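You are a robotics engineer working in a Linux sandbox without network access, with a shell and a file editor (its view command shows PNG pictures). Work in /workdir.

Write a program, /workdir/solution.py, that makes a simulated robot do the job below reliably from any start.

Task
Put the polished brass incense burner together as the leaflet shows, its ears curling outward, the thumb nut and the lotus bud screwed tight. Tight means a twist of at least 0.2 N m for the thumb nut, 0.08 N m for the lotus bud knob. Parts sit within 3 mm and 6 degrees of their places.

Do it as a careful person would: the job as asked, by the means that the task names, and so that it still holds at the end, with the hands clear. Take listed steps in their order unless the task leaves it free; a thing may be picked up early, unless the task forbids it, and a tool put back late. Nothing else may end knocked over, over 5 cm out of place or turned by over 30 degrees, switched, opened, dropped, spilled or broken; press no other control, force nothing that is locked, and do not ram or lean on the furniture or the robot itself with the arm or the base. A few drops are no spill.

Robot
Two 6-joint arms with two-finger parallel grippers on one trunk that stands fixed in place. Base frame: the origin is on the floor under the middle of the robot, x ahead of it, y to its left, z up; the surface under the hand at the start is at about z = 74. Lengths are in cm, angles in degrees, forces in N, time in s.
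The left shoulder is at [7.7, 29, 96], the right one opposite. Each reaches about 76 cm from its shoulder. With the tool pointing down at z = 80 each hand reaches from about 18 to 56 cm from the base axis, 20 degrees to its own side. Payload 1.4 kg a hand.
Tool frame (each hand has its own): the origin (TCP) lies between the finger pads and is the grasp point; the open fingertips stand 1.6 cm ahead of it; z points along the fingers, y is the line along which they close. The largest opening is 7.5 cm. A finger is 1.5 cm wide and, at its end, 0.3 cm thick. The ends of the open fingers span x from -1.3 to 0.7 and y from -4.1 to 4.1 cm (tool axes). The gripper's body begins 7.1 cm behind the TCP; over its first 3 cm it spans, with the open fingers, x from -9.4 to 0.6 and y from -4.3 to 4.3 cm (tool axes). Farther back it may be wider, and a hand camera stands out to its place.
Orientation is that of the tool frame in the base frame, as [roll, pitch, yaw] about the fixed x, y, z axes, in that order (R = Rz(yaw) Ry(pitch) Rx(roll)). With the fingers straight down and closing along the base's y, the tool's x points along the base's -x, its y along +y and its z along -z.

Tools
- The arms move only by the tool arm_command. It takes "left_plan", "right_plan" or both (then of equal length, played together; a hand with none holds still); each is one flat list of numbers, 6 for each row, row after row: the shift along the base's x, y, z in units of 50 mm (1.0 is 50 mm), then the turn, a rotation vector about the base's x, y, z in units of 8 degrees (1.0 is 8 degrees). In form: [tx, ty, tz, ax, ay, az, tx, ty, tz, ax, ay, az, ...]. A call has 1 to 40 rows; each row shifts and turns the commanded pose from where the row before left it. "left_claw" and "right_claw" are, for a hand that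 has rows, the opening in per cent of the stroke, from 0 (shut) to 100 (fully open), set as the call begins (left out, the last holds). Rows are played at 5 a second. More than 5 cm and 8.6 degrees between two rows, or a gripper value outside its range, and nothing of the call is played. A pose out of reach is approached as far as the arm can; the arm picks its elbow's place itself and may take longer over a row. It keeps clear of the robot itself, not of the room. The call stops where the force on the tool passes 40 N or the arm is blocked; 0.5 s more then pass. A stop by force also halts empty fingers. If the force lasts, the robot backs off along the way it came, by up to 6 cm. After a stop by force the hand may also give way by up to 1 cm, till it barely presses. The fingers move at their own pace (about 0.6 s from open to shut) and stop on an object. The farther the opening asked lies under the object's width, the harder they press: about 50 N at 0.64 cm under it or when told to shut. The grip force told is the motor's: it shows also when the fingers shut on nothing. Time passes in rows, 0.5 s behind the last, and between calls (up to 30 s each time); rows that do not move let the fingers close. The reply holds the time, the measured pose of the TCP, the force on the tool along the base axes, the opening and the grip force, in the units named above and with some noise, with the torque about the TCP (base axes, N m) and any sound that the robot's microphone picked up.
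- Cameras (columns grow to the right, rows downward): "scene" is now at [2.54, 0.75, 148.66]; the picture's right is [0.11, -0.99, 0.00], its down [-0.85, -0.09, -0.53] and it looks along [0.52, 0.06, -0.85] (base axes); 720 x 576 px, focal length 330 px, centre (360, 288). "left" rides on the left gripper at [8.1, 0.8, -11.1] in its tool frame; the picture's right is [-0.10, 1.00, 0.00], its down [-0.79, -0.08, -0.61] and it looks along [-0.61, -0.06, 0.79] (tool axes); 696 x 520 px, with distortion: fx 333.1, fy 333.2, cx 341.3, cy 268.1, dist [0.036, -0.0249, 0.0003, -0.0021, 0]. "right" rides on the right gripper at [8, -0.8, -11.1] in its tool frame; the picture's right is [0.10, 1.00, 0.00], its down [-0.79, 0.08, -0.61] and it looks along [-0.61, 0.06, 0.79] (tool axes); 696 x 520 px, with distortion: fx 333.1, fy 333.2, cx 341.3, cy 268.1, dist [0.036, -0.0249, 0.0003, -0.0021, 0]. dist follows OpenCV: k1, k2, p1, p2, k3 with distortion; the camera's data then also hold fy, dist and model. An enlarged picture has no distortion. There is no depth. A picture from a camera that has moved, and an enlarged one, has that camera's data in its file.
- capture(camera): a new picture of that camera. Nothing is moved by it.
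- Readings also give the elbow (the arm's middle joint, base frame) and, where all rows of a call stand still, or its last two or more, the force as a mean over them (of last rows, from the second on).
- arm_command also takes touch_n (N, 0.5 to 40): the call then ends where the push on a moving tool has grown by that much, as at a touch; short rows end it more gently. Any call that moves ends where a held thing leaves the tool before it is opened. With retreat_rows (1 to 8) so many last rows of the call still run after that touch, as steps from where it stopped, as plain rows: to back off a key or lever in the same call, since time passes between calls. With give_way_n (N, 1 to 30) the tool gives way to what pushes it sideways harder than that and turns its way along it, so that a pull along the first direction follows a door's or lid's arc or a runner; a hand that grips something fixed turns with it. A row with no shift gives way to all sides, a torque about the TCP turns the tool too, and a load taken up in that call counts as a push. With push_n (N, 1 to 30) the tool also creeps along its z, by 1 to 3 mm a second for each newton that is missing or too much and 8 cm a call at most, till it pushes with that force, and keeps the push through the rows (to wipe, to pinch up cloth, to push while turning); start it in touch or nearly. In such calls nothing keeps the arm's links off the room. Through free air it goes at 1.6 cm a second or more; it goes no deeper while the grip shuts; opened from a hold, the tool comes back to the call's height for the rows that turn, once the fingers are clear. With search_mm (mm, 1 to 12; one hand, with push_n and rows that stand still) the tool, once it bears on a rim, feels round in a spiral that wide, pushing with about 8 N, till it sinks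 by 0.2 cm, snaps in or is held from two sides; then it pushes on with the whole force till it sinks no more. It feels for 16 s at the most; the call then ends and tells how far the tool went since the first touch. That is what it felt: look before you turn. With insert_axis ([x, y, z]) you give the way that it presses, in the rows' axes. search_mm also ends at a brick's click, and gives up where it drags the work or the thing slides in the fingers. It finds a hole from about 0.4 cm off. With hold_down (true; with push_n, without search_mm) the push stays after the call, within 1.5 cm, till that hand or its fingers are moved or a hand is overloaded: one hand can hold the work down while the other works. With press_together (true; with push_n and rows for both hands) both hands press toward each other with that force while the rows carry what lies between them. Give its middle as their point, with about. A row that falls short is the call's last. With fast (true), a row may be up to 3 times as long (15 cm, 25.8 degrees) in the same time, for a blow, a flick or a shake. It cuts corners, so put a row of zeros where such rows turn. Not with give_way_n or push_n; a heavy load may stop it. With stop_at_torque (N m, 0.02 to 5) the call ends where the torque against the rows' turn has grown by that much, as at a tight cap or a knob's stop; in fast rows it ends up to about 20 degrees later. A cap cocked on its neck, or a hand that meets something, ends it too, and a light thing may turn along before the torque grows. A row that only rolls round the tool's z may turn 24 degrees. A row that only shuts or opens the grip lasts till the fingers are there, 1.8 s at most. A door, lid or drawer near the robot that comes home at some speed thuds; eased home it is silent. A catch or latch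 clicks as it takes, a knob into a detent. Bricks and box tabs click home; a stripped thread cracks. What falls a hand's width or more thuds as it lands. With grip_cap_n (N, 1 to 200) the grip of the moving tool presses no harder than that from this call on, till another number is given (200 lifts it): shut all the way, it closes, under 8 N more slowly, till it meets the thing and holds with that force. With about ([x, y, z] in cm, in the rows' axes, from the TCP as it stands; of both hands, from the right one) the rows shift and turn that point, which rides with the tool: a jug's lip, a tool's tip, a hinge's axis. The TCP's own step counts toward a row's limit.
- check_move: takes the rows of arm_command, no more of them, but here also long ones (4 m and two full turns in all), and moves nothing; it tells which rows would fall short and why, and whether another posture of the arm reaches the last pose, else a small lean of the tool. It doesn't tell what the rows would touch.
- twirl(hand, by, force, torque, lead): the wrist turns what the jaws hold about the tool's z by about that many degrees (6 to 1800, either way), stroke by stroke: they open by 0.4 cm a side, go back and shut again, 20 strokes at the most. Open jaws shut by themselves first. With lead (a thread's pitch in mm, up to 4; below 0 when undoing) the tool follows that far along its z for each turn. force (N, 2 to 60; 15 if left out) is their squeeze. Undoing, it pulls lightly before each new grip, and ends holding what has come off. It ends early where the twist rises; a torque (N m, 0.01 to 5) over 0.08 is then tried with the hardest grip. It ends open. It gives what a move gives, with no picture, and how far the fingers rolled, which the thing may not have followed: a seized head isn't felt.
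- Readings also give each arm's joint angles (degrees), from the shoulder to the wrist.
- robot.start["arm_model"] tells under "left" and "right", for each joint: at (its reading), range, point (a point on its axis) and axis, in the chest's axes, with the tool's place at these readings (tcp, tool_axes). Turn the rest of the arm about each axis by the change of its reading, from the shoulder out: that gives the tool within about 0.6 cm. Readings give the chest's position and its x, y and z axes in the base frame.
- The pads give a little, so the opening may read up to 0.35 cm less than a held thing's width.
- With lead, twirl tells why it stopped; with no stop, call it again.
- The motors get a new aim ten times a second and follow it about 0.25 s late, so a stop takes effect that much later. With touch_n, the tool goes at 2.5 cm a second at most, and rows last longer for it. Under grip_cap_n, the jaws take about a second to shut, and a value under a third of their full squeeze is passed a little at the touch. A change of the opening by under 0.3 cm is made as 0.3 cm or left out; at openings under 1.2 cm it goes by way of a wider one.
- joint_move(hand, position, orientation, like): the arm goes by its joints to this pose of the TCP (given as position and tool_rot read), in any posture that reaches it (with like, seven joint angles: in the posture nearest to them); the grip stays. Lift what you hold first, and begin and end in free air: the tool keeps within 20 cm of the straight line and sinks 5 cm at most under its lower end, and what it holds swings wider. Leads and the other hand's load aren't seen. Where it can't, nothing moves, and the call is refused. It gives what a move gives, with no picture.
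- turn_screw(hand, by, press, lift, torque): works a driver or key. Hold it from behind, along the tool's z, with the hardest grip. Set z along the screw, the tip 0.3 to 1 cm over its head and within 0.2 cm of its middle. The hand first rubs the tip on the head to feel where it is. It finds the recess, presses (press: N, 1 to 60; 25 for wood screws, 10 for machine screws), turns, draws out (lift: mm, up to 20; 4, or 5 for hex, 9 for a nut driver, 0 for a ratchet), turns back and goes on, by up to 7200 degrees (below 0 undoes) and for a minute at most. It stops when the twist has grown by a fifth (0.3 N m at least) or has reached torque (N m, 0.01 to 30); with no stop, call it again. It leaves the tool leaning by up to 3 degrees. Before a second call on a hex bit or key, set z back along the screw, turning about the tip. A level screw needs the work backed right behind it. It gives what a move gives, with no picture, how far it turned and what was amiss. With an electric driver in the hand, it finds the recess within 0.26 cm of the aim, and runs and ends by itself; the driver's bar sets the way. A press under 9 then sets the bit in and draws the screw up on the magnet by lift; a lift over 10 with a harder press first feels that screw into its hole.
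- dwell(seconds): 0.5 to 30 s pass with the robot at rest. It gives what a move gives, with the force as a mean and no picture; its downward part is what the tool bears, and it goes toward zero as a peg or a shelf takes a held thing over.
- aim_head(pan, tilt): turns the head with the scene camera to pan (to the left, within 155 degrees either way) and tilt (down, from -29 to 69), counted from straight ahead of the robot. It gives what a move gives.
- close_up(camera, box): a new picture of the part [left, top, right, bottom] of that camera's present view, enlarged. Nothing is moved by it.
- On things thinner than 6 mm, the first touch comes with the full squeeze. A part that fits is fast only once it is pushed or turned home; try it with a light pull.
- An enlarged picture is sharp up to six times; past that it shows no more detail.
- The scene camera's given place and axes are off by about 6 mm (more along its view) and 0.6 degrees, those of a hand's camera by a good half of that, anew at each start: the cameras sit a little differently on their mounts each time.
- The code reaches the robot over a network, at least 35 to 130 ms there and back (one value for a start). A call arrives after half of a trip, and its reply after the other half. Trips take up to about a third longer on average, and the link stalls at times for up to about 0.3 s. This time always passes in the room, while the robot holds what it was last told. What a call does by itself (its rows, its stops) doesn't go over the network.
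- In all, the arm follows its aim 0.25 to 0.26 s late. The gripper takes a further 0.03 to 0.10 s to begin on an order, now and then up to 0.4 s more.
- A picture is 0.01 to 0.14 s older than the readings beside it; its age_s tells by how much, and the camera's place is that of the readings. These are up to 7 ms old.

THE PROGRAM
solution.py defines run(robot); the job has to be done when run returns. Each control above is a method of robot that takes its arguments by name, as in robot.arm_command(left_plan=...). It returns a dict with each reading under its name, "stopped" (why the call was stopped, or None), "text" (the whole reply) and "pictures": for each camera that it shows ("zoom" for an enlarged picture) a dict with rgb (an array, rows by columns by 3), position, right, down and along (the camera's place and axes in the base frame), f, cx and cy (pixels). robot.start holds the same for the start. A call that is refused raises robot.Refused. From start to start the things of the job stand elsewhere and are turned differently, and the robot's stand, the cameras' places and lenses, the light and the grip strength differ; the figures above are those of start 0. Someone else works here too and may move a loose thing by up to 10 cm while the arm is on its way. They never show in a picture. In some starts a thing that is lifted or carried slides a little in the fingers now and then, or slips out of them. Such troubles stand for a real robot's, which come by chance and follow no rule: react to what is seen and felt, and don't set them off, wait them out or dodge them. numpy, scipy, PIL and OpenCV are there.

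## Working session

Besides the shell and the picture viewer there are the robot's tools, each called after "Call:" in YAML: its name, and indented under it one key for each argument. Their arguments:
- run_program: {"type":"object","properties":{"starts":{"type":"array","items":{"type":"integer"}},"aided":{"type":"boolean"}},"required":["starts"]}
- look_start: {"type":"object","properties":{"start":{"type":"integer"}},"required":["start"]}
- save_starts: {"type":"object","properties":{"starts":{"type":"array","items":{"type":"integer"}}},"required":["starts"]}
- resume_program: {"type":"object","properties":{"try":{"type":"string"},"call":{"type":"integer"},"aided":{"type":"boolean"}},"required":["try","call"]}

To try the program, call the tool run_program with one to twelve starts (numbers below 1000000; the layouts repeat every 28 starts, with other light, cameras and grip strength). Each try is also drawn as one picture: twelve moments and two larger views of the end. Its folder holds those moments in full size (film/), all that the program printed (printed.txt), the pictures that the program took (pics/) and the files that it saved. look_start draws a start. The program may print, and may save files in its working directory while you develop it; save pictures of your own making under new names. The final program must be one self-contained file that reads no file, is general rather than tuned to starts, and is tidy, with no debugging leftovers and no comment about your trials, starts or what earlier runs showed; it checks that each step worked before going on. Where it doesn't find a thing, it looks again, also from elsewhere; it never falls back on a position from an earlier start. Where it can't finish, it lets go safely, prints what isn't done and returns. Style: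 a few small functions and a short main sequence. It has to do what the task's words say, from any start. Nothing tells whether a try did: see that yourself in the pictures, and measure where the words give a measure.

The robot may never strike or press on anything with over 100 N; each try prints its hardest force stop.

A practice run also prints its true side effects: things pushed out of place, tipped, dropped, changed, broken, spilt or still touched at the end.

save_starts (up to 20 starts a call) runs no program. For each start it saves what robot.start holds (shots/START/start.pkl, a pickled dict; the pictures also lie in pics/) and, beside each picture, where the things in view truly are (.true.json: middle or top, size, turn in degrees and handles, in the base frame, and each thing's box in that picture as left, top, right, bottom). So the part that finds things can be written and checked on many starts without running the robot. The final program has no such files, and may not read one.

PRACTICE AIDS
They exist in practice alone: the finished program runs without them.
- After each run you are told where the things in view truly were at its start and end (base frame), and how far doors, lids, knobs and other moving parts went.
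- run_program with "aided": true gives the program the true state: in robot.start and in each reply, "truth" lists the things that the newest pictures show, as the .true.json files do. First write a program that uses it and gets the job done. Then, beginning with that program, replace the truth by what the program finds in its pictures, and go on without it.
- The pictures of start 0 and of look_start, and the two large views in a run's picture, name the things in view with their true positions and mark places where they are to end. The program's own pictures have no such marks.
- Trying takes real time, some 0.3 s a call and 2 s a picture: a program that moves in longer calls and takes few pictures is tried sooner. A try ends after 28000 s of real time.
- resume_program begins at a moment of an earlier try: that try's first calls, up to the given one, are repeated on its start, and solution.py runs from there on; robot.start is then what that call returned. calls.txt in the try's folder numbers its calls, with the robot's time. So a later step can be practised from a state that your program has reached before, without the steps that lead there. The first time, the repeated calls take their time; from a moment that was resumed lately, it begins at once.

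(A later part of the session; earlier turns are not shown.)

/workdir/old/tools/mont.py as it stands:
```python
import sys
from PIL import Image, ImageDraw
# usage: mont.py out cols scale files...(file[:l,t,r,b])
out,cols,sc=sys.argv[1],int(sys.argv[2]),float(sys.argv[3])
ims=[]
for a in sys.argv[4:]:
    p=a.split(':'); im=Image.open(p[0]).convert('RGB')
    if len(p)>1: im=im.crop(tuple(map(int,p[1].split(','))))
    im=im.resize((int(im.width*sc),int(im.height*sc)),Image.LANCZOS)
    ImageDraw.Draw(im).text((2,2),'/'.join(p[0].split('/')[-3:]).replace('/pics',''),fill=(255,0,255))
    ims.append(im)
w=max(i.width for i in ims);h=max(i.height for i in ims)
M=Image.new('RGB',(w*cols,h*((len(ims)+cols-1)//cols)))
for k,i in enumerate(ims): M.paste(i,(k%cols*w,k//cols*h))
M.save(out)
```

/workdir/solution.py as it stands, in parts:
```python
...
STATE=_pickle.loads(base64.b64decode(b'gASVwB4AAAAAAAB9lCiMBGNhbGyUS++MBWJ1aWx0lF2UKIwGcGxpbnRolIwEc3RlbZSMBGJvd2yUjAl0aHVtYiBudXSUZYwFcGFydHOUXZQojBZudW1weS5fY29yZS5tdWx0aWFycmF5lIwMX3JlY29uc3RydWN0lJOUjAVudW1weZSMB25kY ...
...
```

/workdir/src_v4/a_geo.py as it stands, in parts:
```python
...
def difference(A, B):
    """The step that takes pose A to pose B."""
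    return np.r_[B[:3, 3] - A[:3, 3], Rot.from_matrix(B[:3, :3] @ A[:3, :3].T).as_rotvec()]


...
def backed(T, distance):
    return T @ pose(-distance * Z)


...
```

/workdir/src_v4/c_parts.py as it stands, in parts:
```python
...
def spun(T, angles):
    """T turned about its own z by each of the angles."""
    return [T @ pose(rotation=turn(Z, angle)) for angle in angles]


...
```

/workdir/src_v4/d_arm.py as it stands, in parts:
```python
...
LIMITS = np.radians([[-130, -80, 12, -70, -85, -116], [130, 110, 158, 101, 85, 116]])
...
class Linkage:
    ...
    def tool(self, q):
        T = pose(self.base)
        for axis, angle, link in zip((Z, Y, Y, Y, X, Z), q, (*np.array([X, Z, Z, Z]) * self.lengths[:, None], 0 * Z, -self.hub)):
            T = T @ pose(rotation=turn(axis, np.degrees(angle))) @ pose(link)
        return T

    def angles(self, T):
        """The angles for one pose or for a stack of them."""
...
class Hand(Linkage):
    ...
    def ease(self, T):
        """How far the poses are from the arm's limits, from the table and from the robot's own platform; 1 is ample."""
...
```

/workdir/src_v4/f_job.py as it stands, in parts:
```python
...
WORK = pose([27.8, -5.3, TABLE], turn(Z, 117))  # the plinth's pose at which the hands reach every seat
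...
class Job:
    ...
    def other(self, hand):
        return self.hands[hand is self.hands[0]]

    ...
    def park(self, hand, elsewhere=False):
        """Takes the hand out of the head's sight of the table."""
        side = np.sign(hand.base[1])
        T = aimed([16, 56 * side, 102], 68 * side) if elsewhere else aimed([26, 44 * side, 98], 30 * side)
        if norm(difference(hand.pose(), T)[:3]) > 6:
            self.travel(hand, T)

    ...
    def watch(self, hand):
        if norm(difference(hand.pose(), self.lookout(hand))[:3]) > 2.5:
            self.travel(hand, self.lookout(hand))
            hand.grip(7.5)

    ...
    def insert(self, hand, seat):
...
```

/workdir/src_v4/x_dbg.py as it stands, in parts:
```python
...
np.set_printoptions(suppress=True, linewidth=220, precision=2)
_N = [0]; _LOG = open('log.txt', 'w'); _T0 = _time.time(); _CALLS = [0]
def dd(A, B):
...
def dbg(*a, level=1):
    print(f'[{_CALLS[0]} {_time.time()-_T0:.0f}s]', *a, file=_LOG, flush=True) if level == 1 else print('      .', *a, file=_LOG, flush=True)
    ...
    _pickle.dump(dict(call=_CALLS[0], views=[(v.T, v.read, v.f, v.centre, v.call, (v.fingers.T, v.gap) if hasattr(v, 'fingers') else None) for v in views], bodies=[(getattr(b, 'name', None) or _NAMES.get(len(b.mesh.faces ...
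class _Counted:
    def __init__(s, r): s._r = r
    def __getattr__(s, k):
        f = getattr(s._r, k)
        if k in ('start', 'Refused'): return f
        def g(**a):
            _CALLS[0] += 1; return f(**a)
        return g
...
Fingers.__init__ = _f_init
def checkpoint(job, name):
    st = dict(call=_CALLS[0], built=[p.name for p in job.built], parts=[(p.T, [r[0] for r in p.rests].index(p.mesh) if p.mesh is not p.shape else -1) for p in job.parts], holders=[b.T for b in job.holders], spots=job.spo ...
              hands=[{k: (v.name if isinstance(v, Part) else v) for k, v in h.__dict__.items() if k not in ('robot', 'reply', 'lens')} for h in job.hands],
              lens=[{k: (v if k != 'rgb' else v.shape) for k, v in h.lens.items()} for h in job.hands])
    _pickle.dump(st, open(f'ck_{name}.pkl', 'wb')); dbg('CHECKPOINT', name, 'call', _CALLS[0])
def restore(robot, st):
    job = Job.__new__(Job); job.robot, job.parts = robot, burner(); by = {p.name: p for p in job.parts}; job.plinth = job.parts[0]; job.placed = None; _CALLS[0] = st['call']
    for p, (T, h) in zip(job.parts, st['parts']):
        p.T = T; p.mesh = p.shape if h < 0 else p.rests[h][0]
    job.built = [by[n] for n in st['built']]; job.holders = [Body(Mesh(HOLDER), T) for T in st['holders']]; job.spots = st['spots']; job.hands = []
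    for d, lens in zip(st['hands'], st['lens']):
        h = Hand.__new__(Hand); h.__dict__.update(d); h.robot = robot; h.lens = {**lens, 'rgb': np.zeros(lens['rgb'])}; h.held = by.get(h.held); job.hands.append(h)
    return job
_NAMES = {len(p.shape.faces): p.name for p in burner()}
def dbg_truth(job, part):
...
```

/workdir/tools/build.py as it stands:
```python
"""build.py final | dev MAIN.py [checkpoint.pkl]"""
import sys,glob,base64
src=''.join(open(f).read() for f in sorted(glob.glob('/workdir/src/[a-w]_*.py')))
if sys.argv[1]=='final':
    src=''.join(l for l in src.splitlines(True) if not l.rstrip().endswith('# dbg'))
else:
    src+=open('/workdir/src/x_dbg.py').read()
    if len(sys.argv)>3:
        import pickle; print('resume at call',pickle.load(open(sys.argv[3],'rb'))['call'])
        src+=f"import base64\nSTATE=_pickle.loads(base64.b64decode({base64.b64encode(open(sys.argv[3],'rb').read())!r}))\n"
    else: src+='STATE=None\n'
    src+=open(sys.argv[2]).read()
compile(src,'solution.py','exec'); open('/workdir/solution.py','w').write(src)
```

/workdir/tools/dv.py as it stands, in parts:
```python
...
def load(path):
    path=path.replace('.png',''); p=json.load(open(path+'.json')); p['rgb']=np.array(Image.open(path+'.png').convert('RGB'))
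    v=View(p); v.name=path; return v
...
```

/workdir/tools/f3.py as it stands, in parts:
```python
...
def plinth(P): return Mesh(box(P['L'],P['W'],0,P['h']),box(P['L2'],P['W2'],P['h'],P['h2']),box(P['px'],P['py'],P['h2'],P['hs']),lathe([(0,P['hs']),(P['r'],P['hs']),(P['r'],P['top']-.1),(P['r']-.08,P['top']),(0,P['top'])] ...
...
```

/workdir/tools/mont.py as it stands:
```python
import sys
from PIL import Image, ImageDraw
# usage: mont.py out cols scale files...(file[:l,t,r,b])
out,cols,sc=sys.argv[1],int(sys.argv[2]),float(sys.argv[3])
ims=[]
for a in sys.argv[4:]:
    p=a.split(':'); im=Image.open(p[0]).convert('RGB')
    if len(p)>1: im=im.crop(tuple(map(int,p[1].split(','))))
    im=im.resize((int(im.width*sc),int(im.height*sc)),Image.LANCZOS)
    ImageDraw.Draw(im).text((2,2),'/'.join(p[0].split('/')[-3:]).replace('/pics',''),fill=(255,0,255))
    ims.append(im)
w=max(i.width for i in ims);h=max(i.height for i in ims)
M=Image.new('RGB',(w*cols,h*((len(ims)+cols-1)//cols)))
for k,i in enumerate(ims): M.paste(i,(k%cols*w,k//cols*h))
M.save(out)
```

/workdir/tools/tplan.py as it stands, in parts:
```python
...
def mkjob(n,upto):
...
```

```bash
cd /workdir; grep -v '^      \.' runs/024_start10/log.txt | cut -c1-200 | sed -n '/CHECKPOINT lid/,/\[450/p' | tail -42; ls runs/024_start10/d*observe_lotus_bud.jpg
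```

```text
[357 1212s] look lotus bud 0.84 jump [-0.02 -0.23 -0.   -0.95  0.36  0.15] part [ 44.84 -20.52  75.73] [-0.39 -0.92  0.04] 
[359 1216s] grip lotus bud 2.55 59.9 [-0.04  0.   -0.03  0.18  0.1   0.03]
[360 1220s] lift 2.55 [-0.04  0.03 -0.15  0.25  0.05 -0.04]
[362 1232s]    sink 1.96 [-0.09 -0.04  2.   -0.01  0.    0.05] 2.54
[363 1235s]    sink 0.8 [-0.04 -0.03  0.84 -0.19  0.02  0.07] 2.54
[364 1239s]    sink -0.36 [-0.1   0.05  0.08  0.31  0.51 -0.3 ] 2.54
[365 1242s]    sink -1.12 [-0.29  0.24  0.03  1.    1.36 -0.72] 2.54
[369 1250s] look lotus bud 0.9 jump [-0.67  0.45  0.49  0.09 -0.32  0.11] part [ 30.77 -24.76  76.  ] [0.   0.02 1.  ] 
[369 1250s] plan lotus bud [-1.0, 1.16] right 0 [  4  24 117  39   0  45] [  58   13   87   80   -1 -102] [26. -4. 91.] [0. 0. 1.]
[372 1255s] look lotus bud 0.68 jump [-0.19 -0.02 -0.23  1.9   0.99 -0.2 ] part [ 30.74 -24.74  76.  ] [-0.01  0.03  1.  ] 
[372 1255s] plan lotus bud [1.2] right 0 [  6  23 117  38   3  47] [  59   12   88   79    1 -101] [26. -4. 91.] [0. 0. 1.]
[374 1258s] look lotus bud 0.77 jump [-0.03 -0.08 -0.01  0.56  0.57  0.1 ] part [ 30.74 -24.74  76.  ] [-0.01  0.03  1.  ] 
[376 1262s] grip lotus bud 2.54 60.0 [-0.08  0.1  -0.03  0.02  0.16  0.  ]
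[377 1266s] lift 2.54 [-0.09  0.03  0.11 -0.07  0.06 -0.09]
[381 1283s] observe [0.9  0.85] [0.71 0.86 0.81 0.65 0.78 0.   0.83 0.83] jump [-0.23  0.76 -0.62  0.31 -1.67  1.53] slid [-0.21  0.01 -0.13 -0.42 -3.93 -0.04]
[384 1302s] observe [0.89 0.78] [0.74 0.83 0.84 0.68 0.72 0.   0.87 0.79] jump [ 0.01 -0.35  0.33  0.69  0.11 -0.2 ] slid [ 0.07 -0.01  0.08  0.42  3.16 -0.65]
[387 1320s] observe [0.89 0.77] [0.76 0.84 0.82 0.67 0.69 0.   0.77 0.8 ] jump [ 0.17  0.17 -0.21 -0.48  0.1   0.16] slid [-0.03 -0.    0.02  0.33 -0.77 -0.73]
[390 1339s] observe [0.79 0.75] [0.62 0.84 0.86 0.65 0.69 0.   0.79 0.81] jump [-0.24  0.15 -0.11 -0.1  -0.37  0.13] slid [-0.02  0.02 -0.09 -0.81 -1.57  0.24]
[393 1355s] observe [0.8  0.77] [0.59 0.82 0.84 0.66 0.68 0.   0.74 0.81] jump [ 0.01  0.   -0.01 -0.07  0.09 -0.07] slid [ -0.56   0.06  -0.16  -1.66 -17.65  -0.28]
[393 1355s]    miss [ 0.55 -0.13 -0.09] [ -4.45 -17.18  -0.28]
[396 1370s] observe [0.86 0.78] [0.56 0.84 0.85 0.65 0.63 0.   0.83 0.77] jump [ 0.18  0.12 -0.16 -1.01  0.62 -1.19] slid [ 0.05 -0.04 -0.13  1.25 -0.78  0.51]
[396 1370s]    miss [-0.14 -0.22 -0.01] [-0.68 -0.74  1.  ]
[400 1392s]    sink 0.4 [ 0.17 -0.09  1.33  0.16 -1.31 -0.01] 2.54
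[403 1405s]    sink 0.6 [ 0.08  0.13  1.37  0.68 -0.76 -0.03] 2.54
[405 1415s]    sink 0.6 [ 0.05  0.1   1.39  0.37 -0.87  0.17] 2.54
[407 1424s]    sink 0.6 [ 0.05  0.11  1.33  0.56 -0.81  0.34] 2.54
[410 1436s]    sink 0.6 [ 0.02 -0.06  1.26  0.35 -0.73 -0.13] 2.54
[413 1448s]    sink 0.6 [ 0.04 -0.04  1.29  0.2  -0.8   0.2 ] 2.54
[415 1460s]    sink 0.6 [ 0.    0.11  1.32  0.43 -0.65  0.26] 2.54
[417 1474s]    sink 0.6 [ 0.03  0.09  1.38  0.75 -0.73 -0.09] 2.54
[419 1483s]    sink 0.6 [ 0.01  0.1   1.35  0.58 -0.64  0.09] 2.54
[421 1492s]    sink 0.6 [ 0.12  0.03  1.26  0.34 -0.62  0.42] 2.54
[424 1503s]    sink 0.6 [ 0.07  0.11  1.18  0.61 -0.82  0.08] 2.54
[426 1512s]    sink 0.6 [ 0.05  0.1   1.26  0.74 -0.72 -0.03] 2.54
[429 1524s]    sink 0.6 [ 0.14 -0.14  1.38  0.28 -1.01 -0.12] 2.54
[433 1539s]    sink 0.6 [ 0.24 -0.12  0.89 -0.19 -0.93 -0.21] 2.54
[435 1547s] observe [0.92 0.73] [0.61 0.88 0.84 0.65 0.65 0.   0.83 0.73] jump [ 0.1  -0.22  0.03  0.39  0.3   0.29] slid [-0.08 -0.09  0.06  1.8  -1.24  1.56]
[435 1547s]    seated [ 0.63 -0.22  0.84  2.72 -0.17  2.19] 
[438 1571s]    stroke 0.84 190 [3.1, 3.0, 4.6] [0.02, -0.04, 0.05] 2.54 
[441 1578s] REPLY None [('heard', 'thud')]
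[444 1581s] TROUBLE the lotus bud is not in the fingers
[450 1595s] observe [0.93 0.75] [0.34 0.9  0.81 0.64 0.75 0.   0.85 0.77] jump [ 0.03  0.03 -0.05  0.18  0.07  0.24] slid 
runs/024_start10/d056_observe_lotus_bud.jpg
runs/024_start10/d057_observe_lotus_bud.jpg
runs/024_start10/d058_observe_lotus_bud.jpg
runs/024_start10/d059_observe_lotus_bud.jpg
runs/024_start10/d060_observe_lotus_bud.jpg
runs/024_start10/d061_observe_lotus_bud.jpg
runs/024_start10/d062_observe_lotus_bud.jpg
runs/024_start10/d063_observe_lotus_bud.jpg
runs/024_start10/d070_observe_lotus_bud.jpg
runs/024_start10/d071_observe_lotus_bud.jpg
runs/024_start10/d072_observe_lotus_bud.jpg
runs/024_start10/d073_observe_lotus_bud.jpg
runs/024_start10/d074_observe_lotus_bud.jpg
runs/024_start10/d075_observe_lotus_bud.jpg
runs/024_start10/d076_observe_lotus_bud.jpg
runs/024_start10/d077_observe_lotus_bud.jpg
```

```bash
cd /workdir; python3 tools/mont.py v/a.png 1 0.85 runs/024_start10/d059_*.jpg runs/024_start10/d060_*.jpg runs/024_start10/d062_*.jpg
```

```text
(no output)
```

View /workdir/v/a.png

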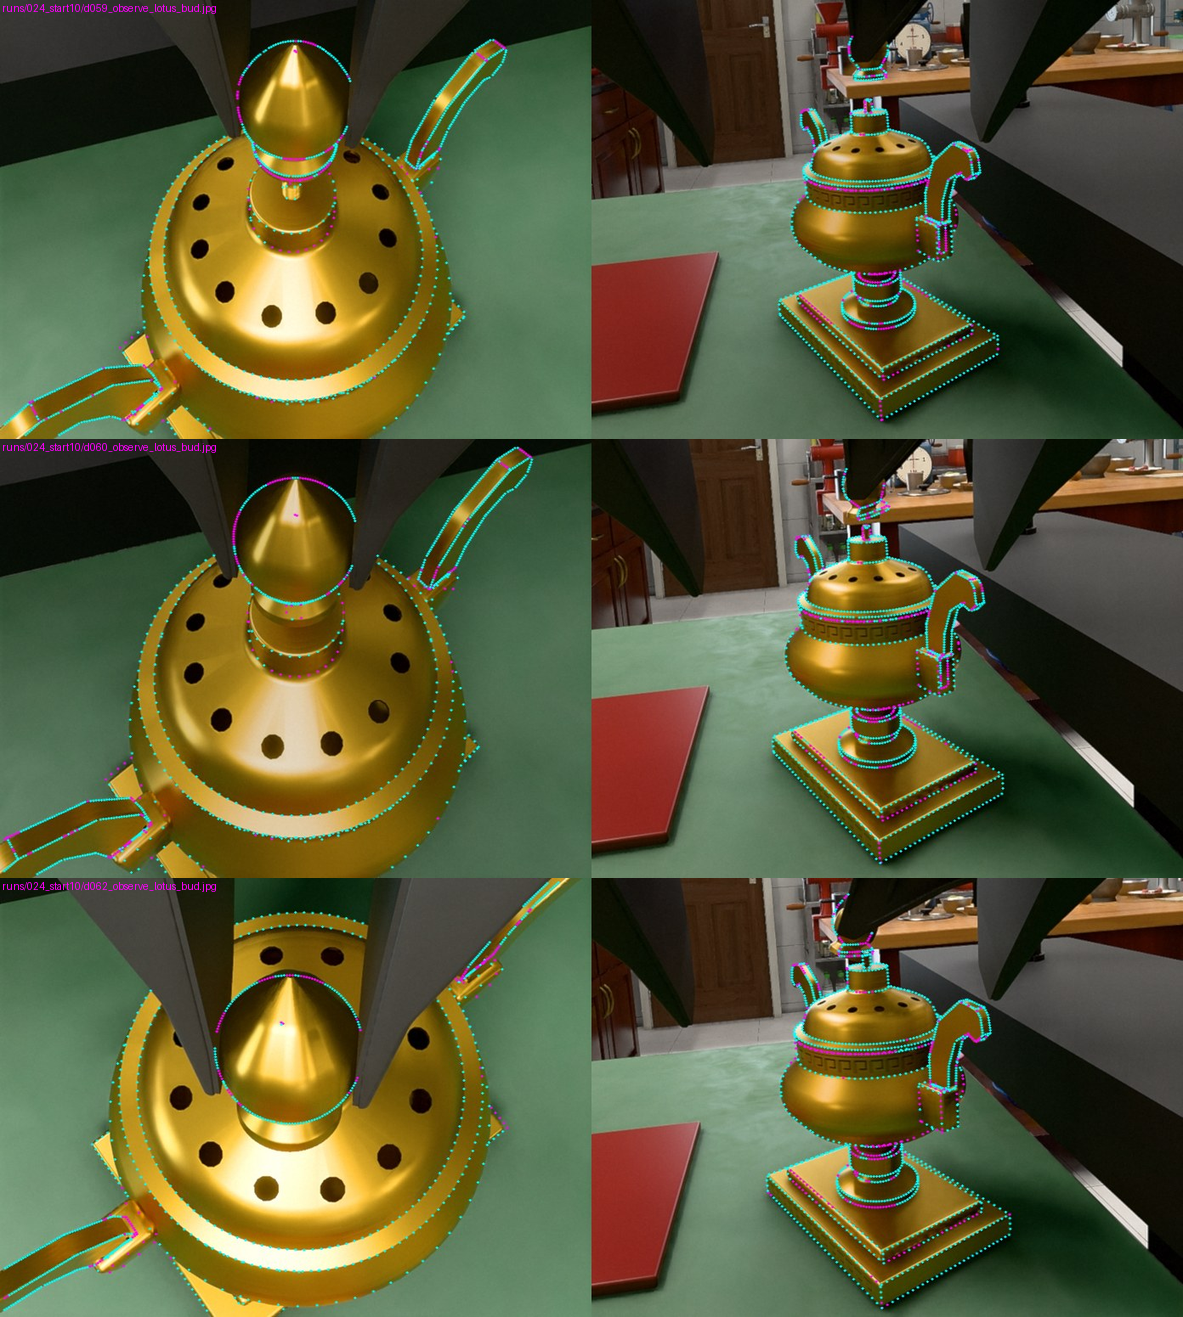

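```bash
cd /workdir; grep -v '^      \.' runs/024_start10/log.txt | cut -c1-200 | grep -B7 -A12 'thumb nut is not in the fingers'; sed -n '196,204p' runs/024_start10/calls.txt; ls runs/024_start10/ | grep -v '^d0' | head -30; ls runs/024_start10/film | head -3
```

```text
[167 603s]    stroke 0.36 190 [4.8, 2.6, 4.6] [0.15, 0.16, 0.1] 2.63 
[174 620s]    stroke 0.31 190 [2.5, 3.4, 3.4] [0.05, 0.18, 0.08] 2.63 
[181 638s]    stroke 0.26 190 [3.0, 1.4, 3.6] [0.36, 0.04, 0.09] 2.6 
[188 661s]    stroke 0.21 190 [2.8, 2.3, 4.4] [0.22, 0.09, 0.08] 2.63 
[193 672s] observe [0.81 0.82] [0.8  0.77 0.82 0.69] jump [-0.01 -0.07 -0.04 -0.16  0.02 -0.26] slid 
[193 672s]    height [0.03 0.01 0.15 0.19 0.16 0.26]
[197 695s]    stroke 0.15 190 [0.7, 0.4, 4.3] [0.43, -0.23, 0.06] 2.63 
[203 709s] TROUBLE the thumb nut is not in the fingers
[209 720s] observe [0.85 0.83] [0.78 0.81 0.87 0.69] jump [-0.14  0.12  0.01  0.02 -0.27  0.16] slid 
[212 728s] observe [0.87 0.82] [0.74 0.83 0.87 0.68] jump [ 0.14 -0.39  0.27  0.63  0.57  0.09] slid 
[215 736s] observe [0.88 0.82] [0.78 0.77 0.88 0.67] jump [ 0.03  0.2  -0.21 -0.57 -0.3  -0.65] slid 
[218 746s] observe [0.86 0.81] [0.82 0.8  0.87 0.69] jump [-0.2   0.11 -0.04  0.04 -0.17  0.64] slid 
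[222 769s]    stroke 0.17 190 [2.2, 1.9, 5.7] [0.33, -0.02, 0.06] 2.63 
[229 796s]    stroke 0.11 190 [1.2, 1.1, 4.4] [0.37, -0.22, 0.07] 2.63 
[236 818s] REPLY stopped in row 16 (right hand): the torque grew by the amount asked; the commanded pose is now the measured one [('stopped in row 16 (right hand)', 'the torque grew by the amount aske
[236 818s]    stroke 0.06 110 [0.3, 0.2, 0.8] [-0.13, -0.12, -0.07] 2.6 
[243 829s] REPLY stopped in row 4 (right hand): the torque grew by the amount asked; the commanded pose is now the measured one [('stopped in row 4 (right hand)', 'the torque grew by the amount asked;
[243 829s]    stroke 0.03 16 [1.2, 1.6, 1.7] [-0.02, -0.04, -0.06] 2.61 
[250 840s] REPLY stopped in row 4 (right hand): the torque grew by the amount asked; the commanded pose is now the measured one [('stopped in row 4 (right hand)', 'the torque grew by the amount asked;
[250 840s]    stroke 0.02 11 [0.8, 2.9, 1.7] [-0.05, -0.01, -0.01] 2.61 
196 572.3 s arm_command
197 578.6 s arm_command
198 579.6 s arm_command
199 581.5 s arm_command
200 584.5 s arm_command
201 588.0 s arm_command
202 589.8 s arm_command
203 591.4 s dwell
204 593.2 s arm_command
calls.txt
ck_bowl.pkl
ck_first_ear.pkl
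ck_lid.pkl
ck_lotus_bud.pkl
ck_plinth.pkl
ck_second_ear.pkl
ck_stem.pkl
ck_survey.pkl
ck_thumb_nut.pkl
film
film.png
log.txt
pics
printed.txt
solution.py
00_0s.png
01_58s.png
02_118s.png
```

```bash
cd /workdir; grep -v '^      \.' runs/024_start6/log.txt | cut -c1-220 | sed -n '/CHECKPOINT stem/,/CHECKPOINT bowl/p' | grep -v sink; grep -v '^      \.' runs/024_start6/log.txt | cut -c1-220 | sed -n '/CHECKPOINT thumb_nut/,$p' | head -14
```

```text
[80 290s] CHECKPOINT stem call 80
[80 291s] plan bowl [1.2, -1.0] left 0 [-3 57 41 67  9 24] [-60  21  90  55  12  31] [27. -4. 80.] [0. 0. 1.]
[83 299s] look bowl 0.91 jump [-1.26  1.77  1.17 -0.61 -1.39 -0.39] part [60.35 28.63 78.71] [-0.01 -0.01  1.  ] 
[83 300s] plan bowl [1.2] left 0 [-4 58 43 60 10 22] [-62  22  92  48  13  28] [27. -4. 80.] [0. 0. 1.]
[85 305s] look bowl 0.88 jump [-0.02  0.12  0.12  0.01 -0.    0.1 ] part [60.35 28.63 78.71] [-0.01 -0.01  1.  ] 
[87 309s] grip bowl 0.38 57.2 [-0.17 -0.07 -0.56 -0.12  0.5  -0.19]
[88 316s] lift 0.38 [-0.06  0.76  0.75  0.69  0.33 -0.09]
[91 330s] observe [0.93 0.9 ] [0.82 0.93 0.81] jump [-1.05 -2.36 -1.27  1.53  0.08  0.74] slid [-0.38  0.24 -0.48 -2.16 -0.66 -0.04]
[94 340s] observe [0.77 0.83] [0.78 0.83 0.79] jump [-0.02  0.09  0.14  0.4  -0.11 -0.05] slid [ 0.   -0.01 -0.    0.01 -0.03 -0.08]
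[94 340s]    miss [ 0.08 -0.07 -0.14] [-0.38 -0.04  0.08]
[154 617s] observe [0.72 0.81] [0.8  0.83 0.8 ] jump [ 0.01  0.04 -0.09 -0.25  0.01  0.16] slid [ 0.27 -0.11  0.59 -0.12  0.15 -2.76]
[154 617s]    miss [ 0.53 -0.28  0.9 ] [-0.64 -1.7  -2.96]
[159 632s] observe [0.83 0.82] [0.81 0.84 0.78] jump [ 0.01  0.01  0.05 -0.25  0.07 -0.34] slid [ 0.   -0.02  0.02  0.17  0.01 -0.05]
[159 632s]    miss [-0.07  0.09 -0.04] [ 0.23 -0.16  0.25]
[167 660s] observe [0.62 0.75] [0.62 0.79 0.59] jump [-0.2   1.04  0.01 -3.38 -0.87  0.18] slid [-0.    0.03  0.   -0.31 -0.02 -0.13]
[167 660s]    seated [-0.03  0.47  0.08 -3.7  -1.2   0.41] 
[172 675s] observe [0.79 0.75] [0.64 0.77 0.61] jump [-0.15  0.03 -0.1   0.02 -0.07  0.1 ] slid 
[172 675s]    confirm [-0.01  0.45  0.06 -2.71 -1.11  0.69] 
[172 675s] CHECKPOINT bowl call 172
[326 1144s] CHECKPOINT thumb_nut call 326
[326 1144s] plan first ear [0.26, 0.53] right 0 [28 59 58 34 58 -6] [83 43 65 87 60 48] [24.  1. 83.] [0. 0. 1.]
[329 1153s] look first ear 0.72 jump [ 1.36 -1.02 -0.25  1.33  1.26 -0.81] part [ 56.9  -20.45  77.92] [0.01 0.04 1.  ] 
[329 1153s] plan first ear [0.47] right 0 [ 30  54  72  15  59 -14] [87 39 74 82 64 49] [24.  1. 83.] [0. 0. 1.]
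[331 1156s] look first ear 0.69 jump [0.23 0.01 0.1  0.02 0.55 0.69] part [ 56.9  -20.45  77.92] [0.01 0.04 1.  ] 
[333 1160s] grip first ear 2.21 56.6 [-0.1   0.08 -0.03 -0.2   0.01 -0.12]
[334 1165s] lift 2.21 [-0.02 -0.41  0.29  0.03  0.14 -0.3 ]
[337 1177s] observe [0.29 0.79] [0.71 0.68 0.82 0.62 0.87] jump [-2.09 -0.43  0.37 -0.86  0.76  0.9 ] slid [-0.23  0.01  0.33  1.11  3.22  2.86]
[337 1177s] TROUBLE the burner is not seen where it should be
[338 1181s] lift 2.21 [28.56 -6.52 -0.97 33.95  2.17 32.04]
[338 1181s] TROUBLE there is no room to set the first ear down
[339 1182s] lift 2.21 [28.56 -7.83 -3.46 37.75  2.17 32.04]
[339 1182s] TROUBLE there is no room to set the first ear down
[340 1183s] lift 2.21 [28.56 -9.15 -5.91 41.51  2.17 32.02]
```

```bash
cd /workdir; cat tools/tplan.py; grep -v '^      \.' runs/024_start7/log.txt | cut -c1-420 | grep -E 'survey|plan bowl' | head -8; python3 tools/mont.py v/a.png 1 0.9 runs/024_start7/d001_survey.jpg
```

```text
import sys; sys.path.insert(0,'/workdir/tools')
from dv import *
class R: pass
def mkjob(n,upto):
    r=R(); r.start=pickle.load(open(f'/workdir/shots/{n}/start.pkl','rb')); job=Job(r)
    for p,T in zip(job.parts,pickle.load(open(f'/workdir/cache/parts{n}.pkl','rb'))):
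        p.T=T; p.mesh=p.rests[0][0]
    job.spots=[p for p in np.mgrid[26:48:5,-50:51:5,TABLE:TABLE+1].reshape(3,-1).T if (p[0]<37 or p[1]<-38) and -46<p[1]<46]
    job.plinth_miss()
    if upto: job.parts[0].T=WORK; job.built=[job.parts[0]]
    for p in job.parts[1:upto]:
        if p.mesh is not p.shape: job.holders.append(Body(Mesh(HOLDER),p.T))
        p.T=min(job.seats(p),key=lambda T:norm(difference(T,p.T)[3:])); p.mesh=p.shape; job.built.append(p)
    for h in job.hands:
        h.read=job.lookout(h) if upto else aimed([26,44*np.sign(h.base[1]),98],30*np.sign(h.base[1])); h.aim=h.angles(h.read)
    return job
def chain(job,p):
    for _ in range(5):
        t=time.time()
        try: plan=job.plan(p,job.hands)
        except Trouble as e: print('   ',e); return
        if time.time()-t>3: print(f'    {time.time()-t:.1f}s')
        if plan.regrips==0: return
        p.T=settled(p,plan.goal)
if __name__=='__main__':
  for k in map(int,sys.argv[1].split(',')):
    for n in (map(int,sys.argv[2].split(',')) if len(sys.argv)>2 else range(12)):
        job=mkjob(n,k); p=job.parts[k]; print(n,p.middle().round(),p.T[:3,2].round(1),end=' '); chain(job,p)
[5 30s] survey 66 [('plinth', [50.0, 16.0, 79.0, np.float64(1.0)]), ('stem', [42.0, 42.0, 77.0, np.float64(1.0)]), ('bowl', [62.0, 45.0, 78.0, np.float64(0.94)]), ('thumb ', [52.0, -17.0, 76.0, np.float64(1.0)]), ('first ', [58.0, -15.0, 78.0, np.float64(1.0)]), ('second', [58.0, -5.0, 78.0, np.float64(1.0)]), ('lid', [48.0, -6.0, 78.0, np.float64(1.0)]), ('lotus ', [47.0, -15.0, 76.0, np.float64(0.0)])]
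[7 40s] CHECKPOINT survey call 7
[26 115s] survey 62 [('plinth', [26.0, -5.0, 79.0, np.float64(1.0)]), ('stem', [42.0, 42.0, 77.0, np.float64(1.0)]), ('bowl', [62.0, 45.0, 78.0, np.float64(0.94)]), ('thumb ', [52.0, -17.0, 76.0, np.float64(1.0)]), ('first ', [58.0, -15.0, 78.0, np.float64(1.0)]), ('second', [58.0, -5.0, 78.0, np.float64(1.0)]), ('lid', [48.0, -6.0, 78.0, np.float64(1.0)]), ('lotus ', [47.0, -15.0, 76.0, np.float64(0.0)])]
[66 292s] plan bowl [-1.0, -1.0, -1.0, -1.0, -1.0, -1.0, -1.0, -1.0] left 0
[74 331s] survey 62 [('bowl', [62.0, 45.0, 78.0, np.float64(0.94)]), ('thumb ', [52.0, -17.0, 76.0, np.float64(1.0)]), ('first ', [58.0, -5.0, 78.0, np.float64(1.0)]), ('second', [58.0, -15.0, 78.0, np.float64(1.0)]), ('lid', [48.0, -6.0, 78.0, np.float64(1.0)]), ('lotus ', [47.0, -15.0, 76.0, np.float64(0.0)])]
[74 353s] plan bowl [-1.0, -1.0, -1.0, -1.0, -1.0, -1.0, -1.0, -1.0] left 0
[82 400s] survey 62 [('bowl', [62.0, 45.0, 78.0, np.float64(0.94)]), ('thumb ', [52.0, -17.0, 76.0, np.float64(1.0)]), ('first ', [58.0, -5.0, 78.0, np.float64(1.0)]), ('second', [58.0, -15.0, 78.0, np.float64(1.0)]), ('lid', [48.0, -6.0, 78.0, np.float64(1.0)]), ('lotus ', [47.0, -15.0, 76.0, np.float64(0.0)])]
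[82 430s] plan bowl [-1.0, -1.0, -1.0, -1.0, -1.0, -1.0, -1.0, -1.0] left 0
```

View /workdir/v/a.png

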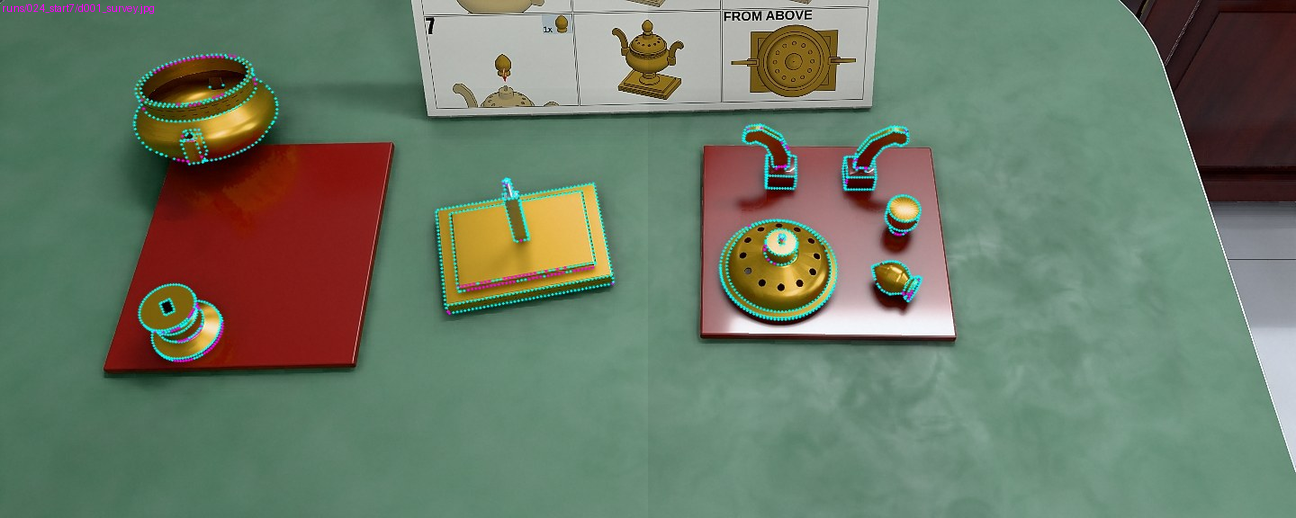

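```bash
cd /workdir; export OMP_NUM_THREADS=1; cat > tools/t7.py <<'EOF'
import sys; sys.path.insert(0,'/workdir/tools')
from tplan import *
exec(open('/workdir/src/x_dbg.py').read().split('def checkpoint')[0].split('class _Counted')[0].replace("open('log.txt', 'w')","sys.stdout"))
src=open('/workdir/src/x_dbg.py').read(); exec(src[src.index('def restore'):src.index('_NAMES = ')])
job=restore(None,pickle.load(open('runs/024_start7/ck_stem.pkl','rb'))); p=job.parts[2]; h=job.hands[0]
print(p.T, h.error, LIMITS*57.3, h.lengths, h.hub, h.base)
starts=np.array(spun(p.T,p.symmetry)); tools=starts[:,None]@p.grasps
for back in (0,3,5.5):
    T=backed(tools,back).reshape(-1,4,4); e=h.ease(T); 
    for i in np.argsort(-e)[:3]: print(back,e[i].round(2),np.degrees(h.angles(T[i])).round(),T[i][:3,3].round(),T[i][:3,2].round(2))
EOF
python3 tools/t7.py; python3 - <<'EOF'
import pickle
s=pickle.load(open('/workdir/shots/7/start.pkl','rb')); m=s['arm_model']['left']; print(m['range'],m['at'])
EOF
```

```text
[[ 0.91 -0.22  0.34 61.  ]
 [ 0.23  0.97  0.01 44.81]
 [-0.33  0.07  0.94 75.17]
 [ 0.    0.    0.    1.  ]] [-1.9  -1.71 -0.44 -0.   -0.05  0.03] [[-130.01  -80.01   12.    -70.01  -85.01 -116.01]
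 [ 130.01  110.01  158.01  101.01   85.01  116.01]] [ 1.99 26.4  25.22  7.4 ] [ -4.39  -0.01 -16.63] [ 5.99 30.   95.98]
0 -0.97 [  1.  71.  33.  77. -47. 116.] [59. 46. 83.] [-0.01  0.73 -0.69]
0 -1.1 [ 15.  59.  41.  49. -14.  -5.] [61. 49. 82.] [ 0.41  0.36 -0.84]
0 -1.32 [ 12.  61.  38.  54. -26. -19.] [60. 48. 83.] [ 0.3   0.52 -0.8 ]
3 -0.02 [ 14.  54.  46.  50. -14.  -6.] [60. 48. 85.] [ 0.41  0.36 -0.84]
3 -0.4 [ 11.  56.  42.  56. -27. -20.] [59. 46. 85.] [ 0.3   0.52 -0.8 ]
3 -0.42 [12. 54. 45. 52.  8. 11.] [61. 40. 84.] [ 0.5  -0.03 -0.87]
5.5 0.47 [ 14.  49.  49.  52. -14.  -7.] [59. 47. 87.] [ 0.41  0.36 -0.84]
5.5 0.14 [13. 49. 49. 53.  8. 12.] [60. 41. 87.] [ 0.5  -0.03 -0.87]
5.5 -0.04 [  9.  52.  44.  58. -27. -22.] [58. 45. 87.] [ 0.3   0.52 -0.8 ]
[[-148.0, 173.0], [-88.0, 118.0], [0.0, 0.0], [2.0, 175.0], [-88.0, 88.0], [2.0, 178.0], [-118.0, 118.0]] [12.11, 7.71, 0.0, 89.98, 82.84, 89.63, 11.62]
```

```bash
cd /workdir; cat > tools/exp2.py <<'EOF'
def run(robot):
    robot = _Counted(robot)
    job = restore(robot, STATE)
    job.plinth.T = WORK
    for look in (0, 1):
      for hand in job.hands:
        side = np.sign(hand.base[1])
        job.park(hand)
        if look: job.watch(job.other(hand))
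        for q in ([43, 65, 87, 60, 48], [43, 65, 60, 0, 0], [20, 95, 60, 0, 0], [0, 120, 40, 0, 0], [-11, 139, 20, 52, 107], [-20, 145, 20, 0, 0], [60, 60, 30, 0, 0], [60, 85, -10, 0, 0], [20, 95, 60, -50, 0]):
            qs = [np.radians([-side * h, q[0], q[1], q[2], -side * q[3], -side * q[4]]) for h in range(20, 121, 4)]
            path = list(np.linspace(hand.aim, qs[0], 8)) + qs[1:]
            tools = [hand.tool(a) for a in path]
            rows = np.array([difference(A, B) for A, B in zip(tools, tools[1:])]) / np.repeat([5, np.radians(8)], 3)
            r = robot.check_move(**{hand.side + '_plan': rows.ravel().tolist()})
            dbg(look, hand.side, q, r['text'][:330].replace('\n', ' | '))
EOF
python3 tools/build.py dev tools/exp2.py runs/024_start0/ck_survey.pkl
```

```text
resume at call 7
```

Call:
resume_program:
  try: "024_start0"
  call: 7

```text
start 0: the program ran to its end; ended at 46 s after 41 calls; force stops 0; side effects: none; picture: runs/026_start0/film.png
truly, at the start (base frame, cm): brass plinth middle [52.0, 9.6, 79.0], turned -109.0 degrees; burner stem middle [35.3, 36.2, 76.4], turned -44.0 degrees; burner bowl middle [54.5, 43.6, 78.1], turned -156.0 degrees; burner ear middle [57.2, -10.1, 78.3], turned 90.0 degrees; burner ear middle [57.2, -19.9, 78.3], turned -90.0 degrees; pierced burner lid middle [42.3, -10.9, 77.6], turned -60.0 degrees; thumb nut middle [50.5, -22.5, 76.3], turned -90.0 degrees; lotus bud knob middle [59.1, -32.1, 75.4], turned 91.0 degrees; long red lacquer board middle [49.3, 33.6, 74.4], turned -86.0 degrees; square red lacquer board middle [51.0, -15.0, 75.3], turned -90.0 degrees
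truly, at the end (base frame, cm): brass plinth middle [52.0, 9.6, 79.0], turned -109.0 degrees; burner stem middle [35.3, 36.2, 76.4], turned -44.0 degrees; burner bowl middle [54.5, 43.6, 78.1], turned -156.0 degrees; burner ear middle [57.2, -10.1, 78.3], turned 90.0 degrees; burner ear middle [57.2, -19.9, 78.3], turned -90.0 degrees; pierced burner lid middle [42.3, -10.9, 77.6], turned -60.0 degrees; thumb nut middle [50.5, -22.5, 76.3], turned -90.0 degrees; lotus bud knob middle [59.1, -32.1, 75.4], turned 91.0 degrees; long red lacquer board middle [49.3, 33.6, 74.4], turned -86.0 degrees; square red lacquer board middle [51.0, -15.0, 75.3], turned -90.0 degrees
```

```bash
cd /workdir; grep -v '^      \.' runs/026_start0/log.txt | cut -c1-330 | head -14
```

```text
[8 14s] 0 left [43, 65, 87, 60, 48] left hand would fall short: row 26, 27, 28, 29, 30, 31, 32 (row 26: the arm would meet the robot's body; short by 1.6 cm and 2.0 degrees; no clear posture reaches the last pose from here)
[9 14s] 0 left [43, 65, 60, 0, 0] left hand would fall short: row 20, 21, 22, 23, 24, 25, 26, 27, 28, 29, 30, 31, 32 (row 20: the arm would meet the robot's body; short by 1.9 cm and 3.0 degrees; no clear posture reaches the last pose from here; it does with the tool turned by [-14.0, -4.0, 2.0] degrees about the base axes)
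[10 15s] 0 left [20, 95, 60, 0, 0] left hand would fall short: row 18, 19, 20, 21, 22, 23, 24, 25, 26, 27, 28, 29, 30, 31, 32 (row 18: the arm would meet the robot's body; short by 0.6 cm and 1.0 degrees; no clear posture reaches the last pose from here)
[11 15s] 0 left [0, 120, 40, 0, 0] left hand would fall short: row 18, 19, 20, 21, 22, 23, 24, 25, 26, 27, 28, 29, 30, 31, 32 (row 18: the arm would meet the robot's body; short by 2.1 cm and 4.0 degrees; no clear posture reaches the last pose from here)
[12 16s] 0 left [-11, 139, 20, 52, 107] left hand would fall short: row 25, 26, 27, 28, 29, 30, 31, 32 (row 25: the arm would meet the robot's body; short by 1.8 cm and 3.0 degrees; no clear posture reaches the last pose from here)
[13 16s] 0 left [-20, 145, 20, 0, 0] left hand would fall short: row 15, 16, 17, 18, 19, 20, 21, 22, 23, 24, 25, 26, 27, 28, 29, 30, 31, 32 (row 15: the arm would meet the robot's body; short by 0.9 cm and 2.0 degrees; no clear posture reaches the last pose from here)
[14 17s] 0 left [60, 60, 30, 0, 0] left hand would fall short: row 20, 21, 22, 23, 24, 25, 26, 27, 28, 29, 30, 31, 32 (row 20: the arm would meet the robot's body; short by 0.3 cm and 0.0 degrees; no clear posture reaches the last pose from here; it does with the tool turned by [-13.0, -23.0, 15.0] degrees about the base axes)
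[15 18s] 0 left [60, 85, -10, 0, 0] left hand would fall short: row 20, 21, 22, 23, 24, 25, 26, 27, 28, 29, 30, 31, 32 (row 20: the arm would meet the robot's body; short by 2.8 cm and 3.0 degrees; no clear posture reaches the last pose from here; it does with the tool turned by [-11.0, -18.0, 21.0] degrees about the base axes)
[16 18s] 0 left [20, 95, 60, -50, 0] left hand would fall short: row 22, 23, 24, 25, 26, 27, 28, 29, 30, 31, 32 (row 22: the arm would meet the robot's body; short by 1.4 cm and 2.0 degrees; no clear posture reaches the last pose from here; it does with the tool turned by [-7.0, -13.0, 1.0] degrees about the base axes)
[17 19s] 0 right [43, 65, 87, 60, 48] right hand would fall short: row 26, 27, 28, 29, 30, 31, 32 (row 26: the arm would meet the robot's body; short by 1.8 cm and 3.0 degrees; no clear posture reaches the last pose from here)
[18 19s] 0 right [43, 65, 60, 0, 0] right hand would fall short: row 20, 21, 22, 23, 24, 25, 26, 27, 28, 29, 30, 31, 32 (row 20: the arm would meet the robot's body; short by 2.0 cm and 2.0 degrees; no clear posture reaches the last pose from here; it does with the tool turned by [14.0, -4.0, -2.0] degrees about the base axes)
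[19 20s] 0 right [20, 95, 60, 0, 0] right hand would fall short: row 18, 19, 20, 21, 22, 23, 24, 25, 26, 27, 28, 29, 30, 31, 32 (row 18: the arm would meet the robot's body; short by 0.7 cm and 1.0 degrees; no clear posture reaches the last pose from here)
[20 20s] 0 right [0, 120, 40, 0, 0] right hand would fall short: row 17, 18, 19, 20, 21, 22, 23, 24, 25, 26, 27, 28, 29, 30, 31, 32 (row 17: the arm would meet the robot's body; short by 0.4 cm and 1.0 degrees; no clear posture reaches the last pose from here)
[21 21s] 0 right [-11, 139, 20, 52, 107] right hand would fall short: row 25, 26, 27, 28, 29, 30, 31, 32 (row 25: the arm would meet the robot's body; short by 1.9 cm and 3.0 degrees; no clear posture reaches the last pose from here)
```

```bash
cd /workdir; export OMP_NUM_THREADS=1; cat > tools/t8.py <<'EOF'
import sys,re; sys.path.insert(0,'/workdir/tools')
from tplan import *
job=mkjob(0,1)
for l in open('runs/026_start0/log.txt'):
    m=re.search(r'\] (\d) (left|right) (\[.*?\]) .*?row (\d+): ([^;]*); short by ([\d.]+)',l)
    if not m or (m[1]=='0' and m[2]=='right'): continue
    hand=job.hands[m[2]=='right']; side=np.sign(hand.base[1]); q=eval(m[3]); h=20+4*(int(m[4])-8)-2
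    a=np.radians([-side*h,q[0],q[1],q[2],-side*q[3],-side*q[4]]); T=hand.tool(a)
    o,u,f,w=hand.lengths; c=np.cumsum(a[1:4]); r=o+np.cumsum(np.sin(c)*[u,f,w]); z=96+np.cumsum(np.cos(c)*[u,f,w])
    P=np.c_[6+r*np.cos(a[0]),30*side+r*np.sin(a[0]),z]
    print(m[1],m[2],q,h,m[5][18:],m[6],'elbow',P[0].round(),'wrist',P[1].round(),'hub',P[2].round(),'tcp',T[:3,3].round())
EOF
python3 tools/t8.py; python3 -c "
from PIL import Image
Image.open('/workdir/runs/024_start6/film.png').resize((1300,int(1300*Image.open('/workdir/runs/024_start6/film.png').size[1]/Image.open('/workdir/runs/024_start6/film.png').size[0]))).save('/workdir/v/a.png')"
```

```text
0 left [43, 65, 87, 60, 48] 90  the robot's body 1.6 elbow [  6.  10. 115.] wrist [  6. -14. 108.] hub [  6. -12. 100.] tcp [19. -6. 90.]
0 left [43, 65, 60, 0, 0] 66  the robot's body 1.9 elbow [ 14.  12. 115.] wrist [ 24. -10. 108.] hub [ 25. -12. 100.] tcp [ 24. -11.  83.]
0 left [20, 95, 60, 0, 0] 58  the robot's body 0.6 elbow [ 12.  21. 121.] wrist [ 24.   1. 110.] hub [ 24.   1. 103.] tcp [23.  3. 86.]
0 left [0, 120, 40, 0, 0] 58  the robot's body 2.1 elbow [  7.  28. 122.] wrist [ 19.  10. 110.] hub [ 20.   8. 103.] tcp [21.  6. 86.]
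0 left [-11, 139, 20, 52, 107] 86  the robot's body 1.8 elbow [  6.  33. 122.] wrist [  7.  13. 106.] hub [  7.   9. 100.] tcp [19.  2. 89.]
0 left [-20, 145, 20, 0, 0] 46  the robot's body 0.9 elbow [  1.  35. 121.] wrist [ 15.  20. 106.] hub [ 18.  17. 100.] tcp [23. 13. 84.]
0 left [60, 60, 30, 0, 0] 66  the robot's body 0.3 elbow [ 16.   7. 109.] wrist [ 25. -13.  97.] hub [ 27. -16.  90.] tcp [ 28. -20.  74.]
0 left [60, 85, -10, 0, 0] 66  the robot's body 2.8 elbow [ 16.   7. 109.] wrist [22. -6. 89.] hub [ 24. -11.  83.] tcp [ 28. -19.  68.]
0 left [20, 95, 60, -50, 0] 74  the robot's body 1.4 elbow [  9.  19. 121.] wrist [ 15.  -3. 110.] hub [ 16.  -3. 103.] tcp [ 2. -3. 92.]
1 left [43, 65, 87, 60, 48] 90  the robot's body 1.6 elbow [  6.  10. 115.] wrist [  6. -14. 108.] hub [  6. -12. 100.] tcp [19. -6. 90.]
1 left [43, 65, 60, 0, 0] 66  the robot's body 1.9 elbow [ 14.  12. 115.] wrist [ 24. -10. 108.] hub [ 25. -12. 100.] tcp [ 24. -11.  83.]
1 left [20, 95, 60, 0, 0] 58  the robot's body 0.6 elbow [ 12.  21. 121.] wrist [ 24.   1. 110.] hub [ 24.   1. 103.] tcp [23.  3. 86.]
1 left [0, 120, 40, 0, 0] 58  the robot's body 2.1 elbow [  7.  28. 122.] wrist [ 19.  10. 110.] hub [ 20.   8. 103.] tcp [21.  6. 86.]
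1 left [-11, 139, 20, 52, 107] 86  the robot's body 1.8 elbow [  6.  33. 122.] wrist [  7.  13. 106.] hub [  7.   9. 100.] tcp [19.  2. 89.]
1 left [-20, 145, 20, 0, 0] 46  the robot's body 0.9 elbow [  1.  35. 121.] wrist [ 15.  20. 106.] hub [ 18.  17. 100.] tcp [23. 13. 84.]
1 left [60, 60, 30, 0, 0] 66  the robot's body 0.3 elbow [ 16.   7. 109.] wrist [ 25. -13.  97.] hub [ 27. -16.  90.] tcp [ 28. -20.  74.]
1 left [60, 85, -10, 0, 0] 66  the robot's body 2.8 elbow [ 16.   7. 109.] wrist [22. -6. 89.] hub [ 24. -11.  83.] tcp [ 28. -19.  68.]
1 left [20, 95, 60, -50, 0] 74  the robot's body 1.4 elbow [  9.  19. 121.] wrist [ 15.  -3. 110.] hub [ 16.  -3. 103.] tcp [ 2. -3. 92.]
1 right [43, 65, 87, 60, 48] 58  the other arm 2.4 elbow [ 17. -13. 115.] wrist [ 29.   7. 108.] hub [ 28.   6. 100.] tcp [36. -6. 90.]
1 right [43, 65, 60, 0, 0] 46  the other arm 0.5 elbow [ 20. -16. 115.] wrist [ 37.   2. 108.] hub [ 38.   3. 100.] tcp [37.  2. 83.]
1 right [20, 95, 60, 0, 0] 58  the robot's body 0.7 elbow [ 12. -21. 121.] wrist [ 24.  -1. 110.] hub [ 24.  -1. 103.] tcp [23. -3. 86.]
1 right [0, 120, 40, 0, 0] 54  the robot's body 0.4 elbow [  7. -28. 122.] wrist [ 20. -11. 110.] hub [ 22.  -9. 103.] tcp [22. -7. 86.]
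1 right [-11, 139, 20, 52, 107] 86  the robot's body 1.8 elbow [  6. -33. 122.] wrist [  7. -13. 106.] hub [  7.  -9. 100.] tcp [19. -2. 89.]
1 right [-20, 145, 20, 0, 0] 46  the robot's body 1.1 elbow [  1. -35. 121.] wrist [ 15. -20. 106.] hub [ 18. -17. 100.] tcp [ 23. -13.  84.]
1 right [60, 60, 30, 0, 0] 50  the other arm 2.9 elbow [ 22. -11. 109.] wrist [36.  6. 97.] hub [38.  9. 90.] tcp [41. 12. 74.]
1 right [60, 85, -10, 0, 0] 66  the robot's body 3.0 elbow [ 16.  -7. 109.] wrist [22.  6. 89.] hub [24. 11. 83.] tcp [28. 19. 68.]
1 right [20, 95, 60, -50, 0] 74  the robot's body 1.1 elbow [  9. -19. 121.] wrist [ 15.   3. 110.] hub [ 16.   3. 103.] tcp [ 2.  3. 92.]
```

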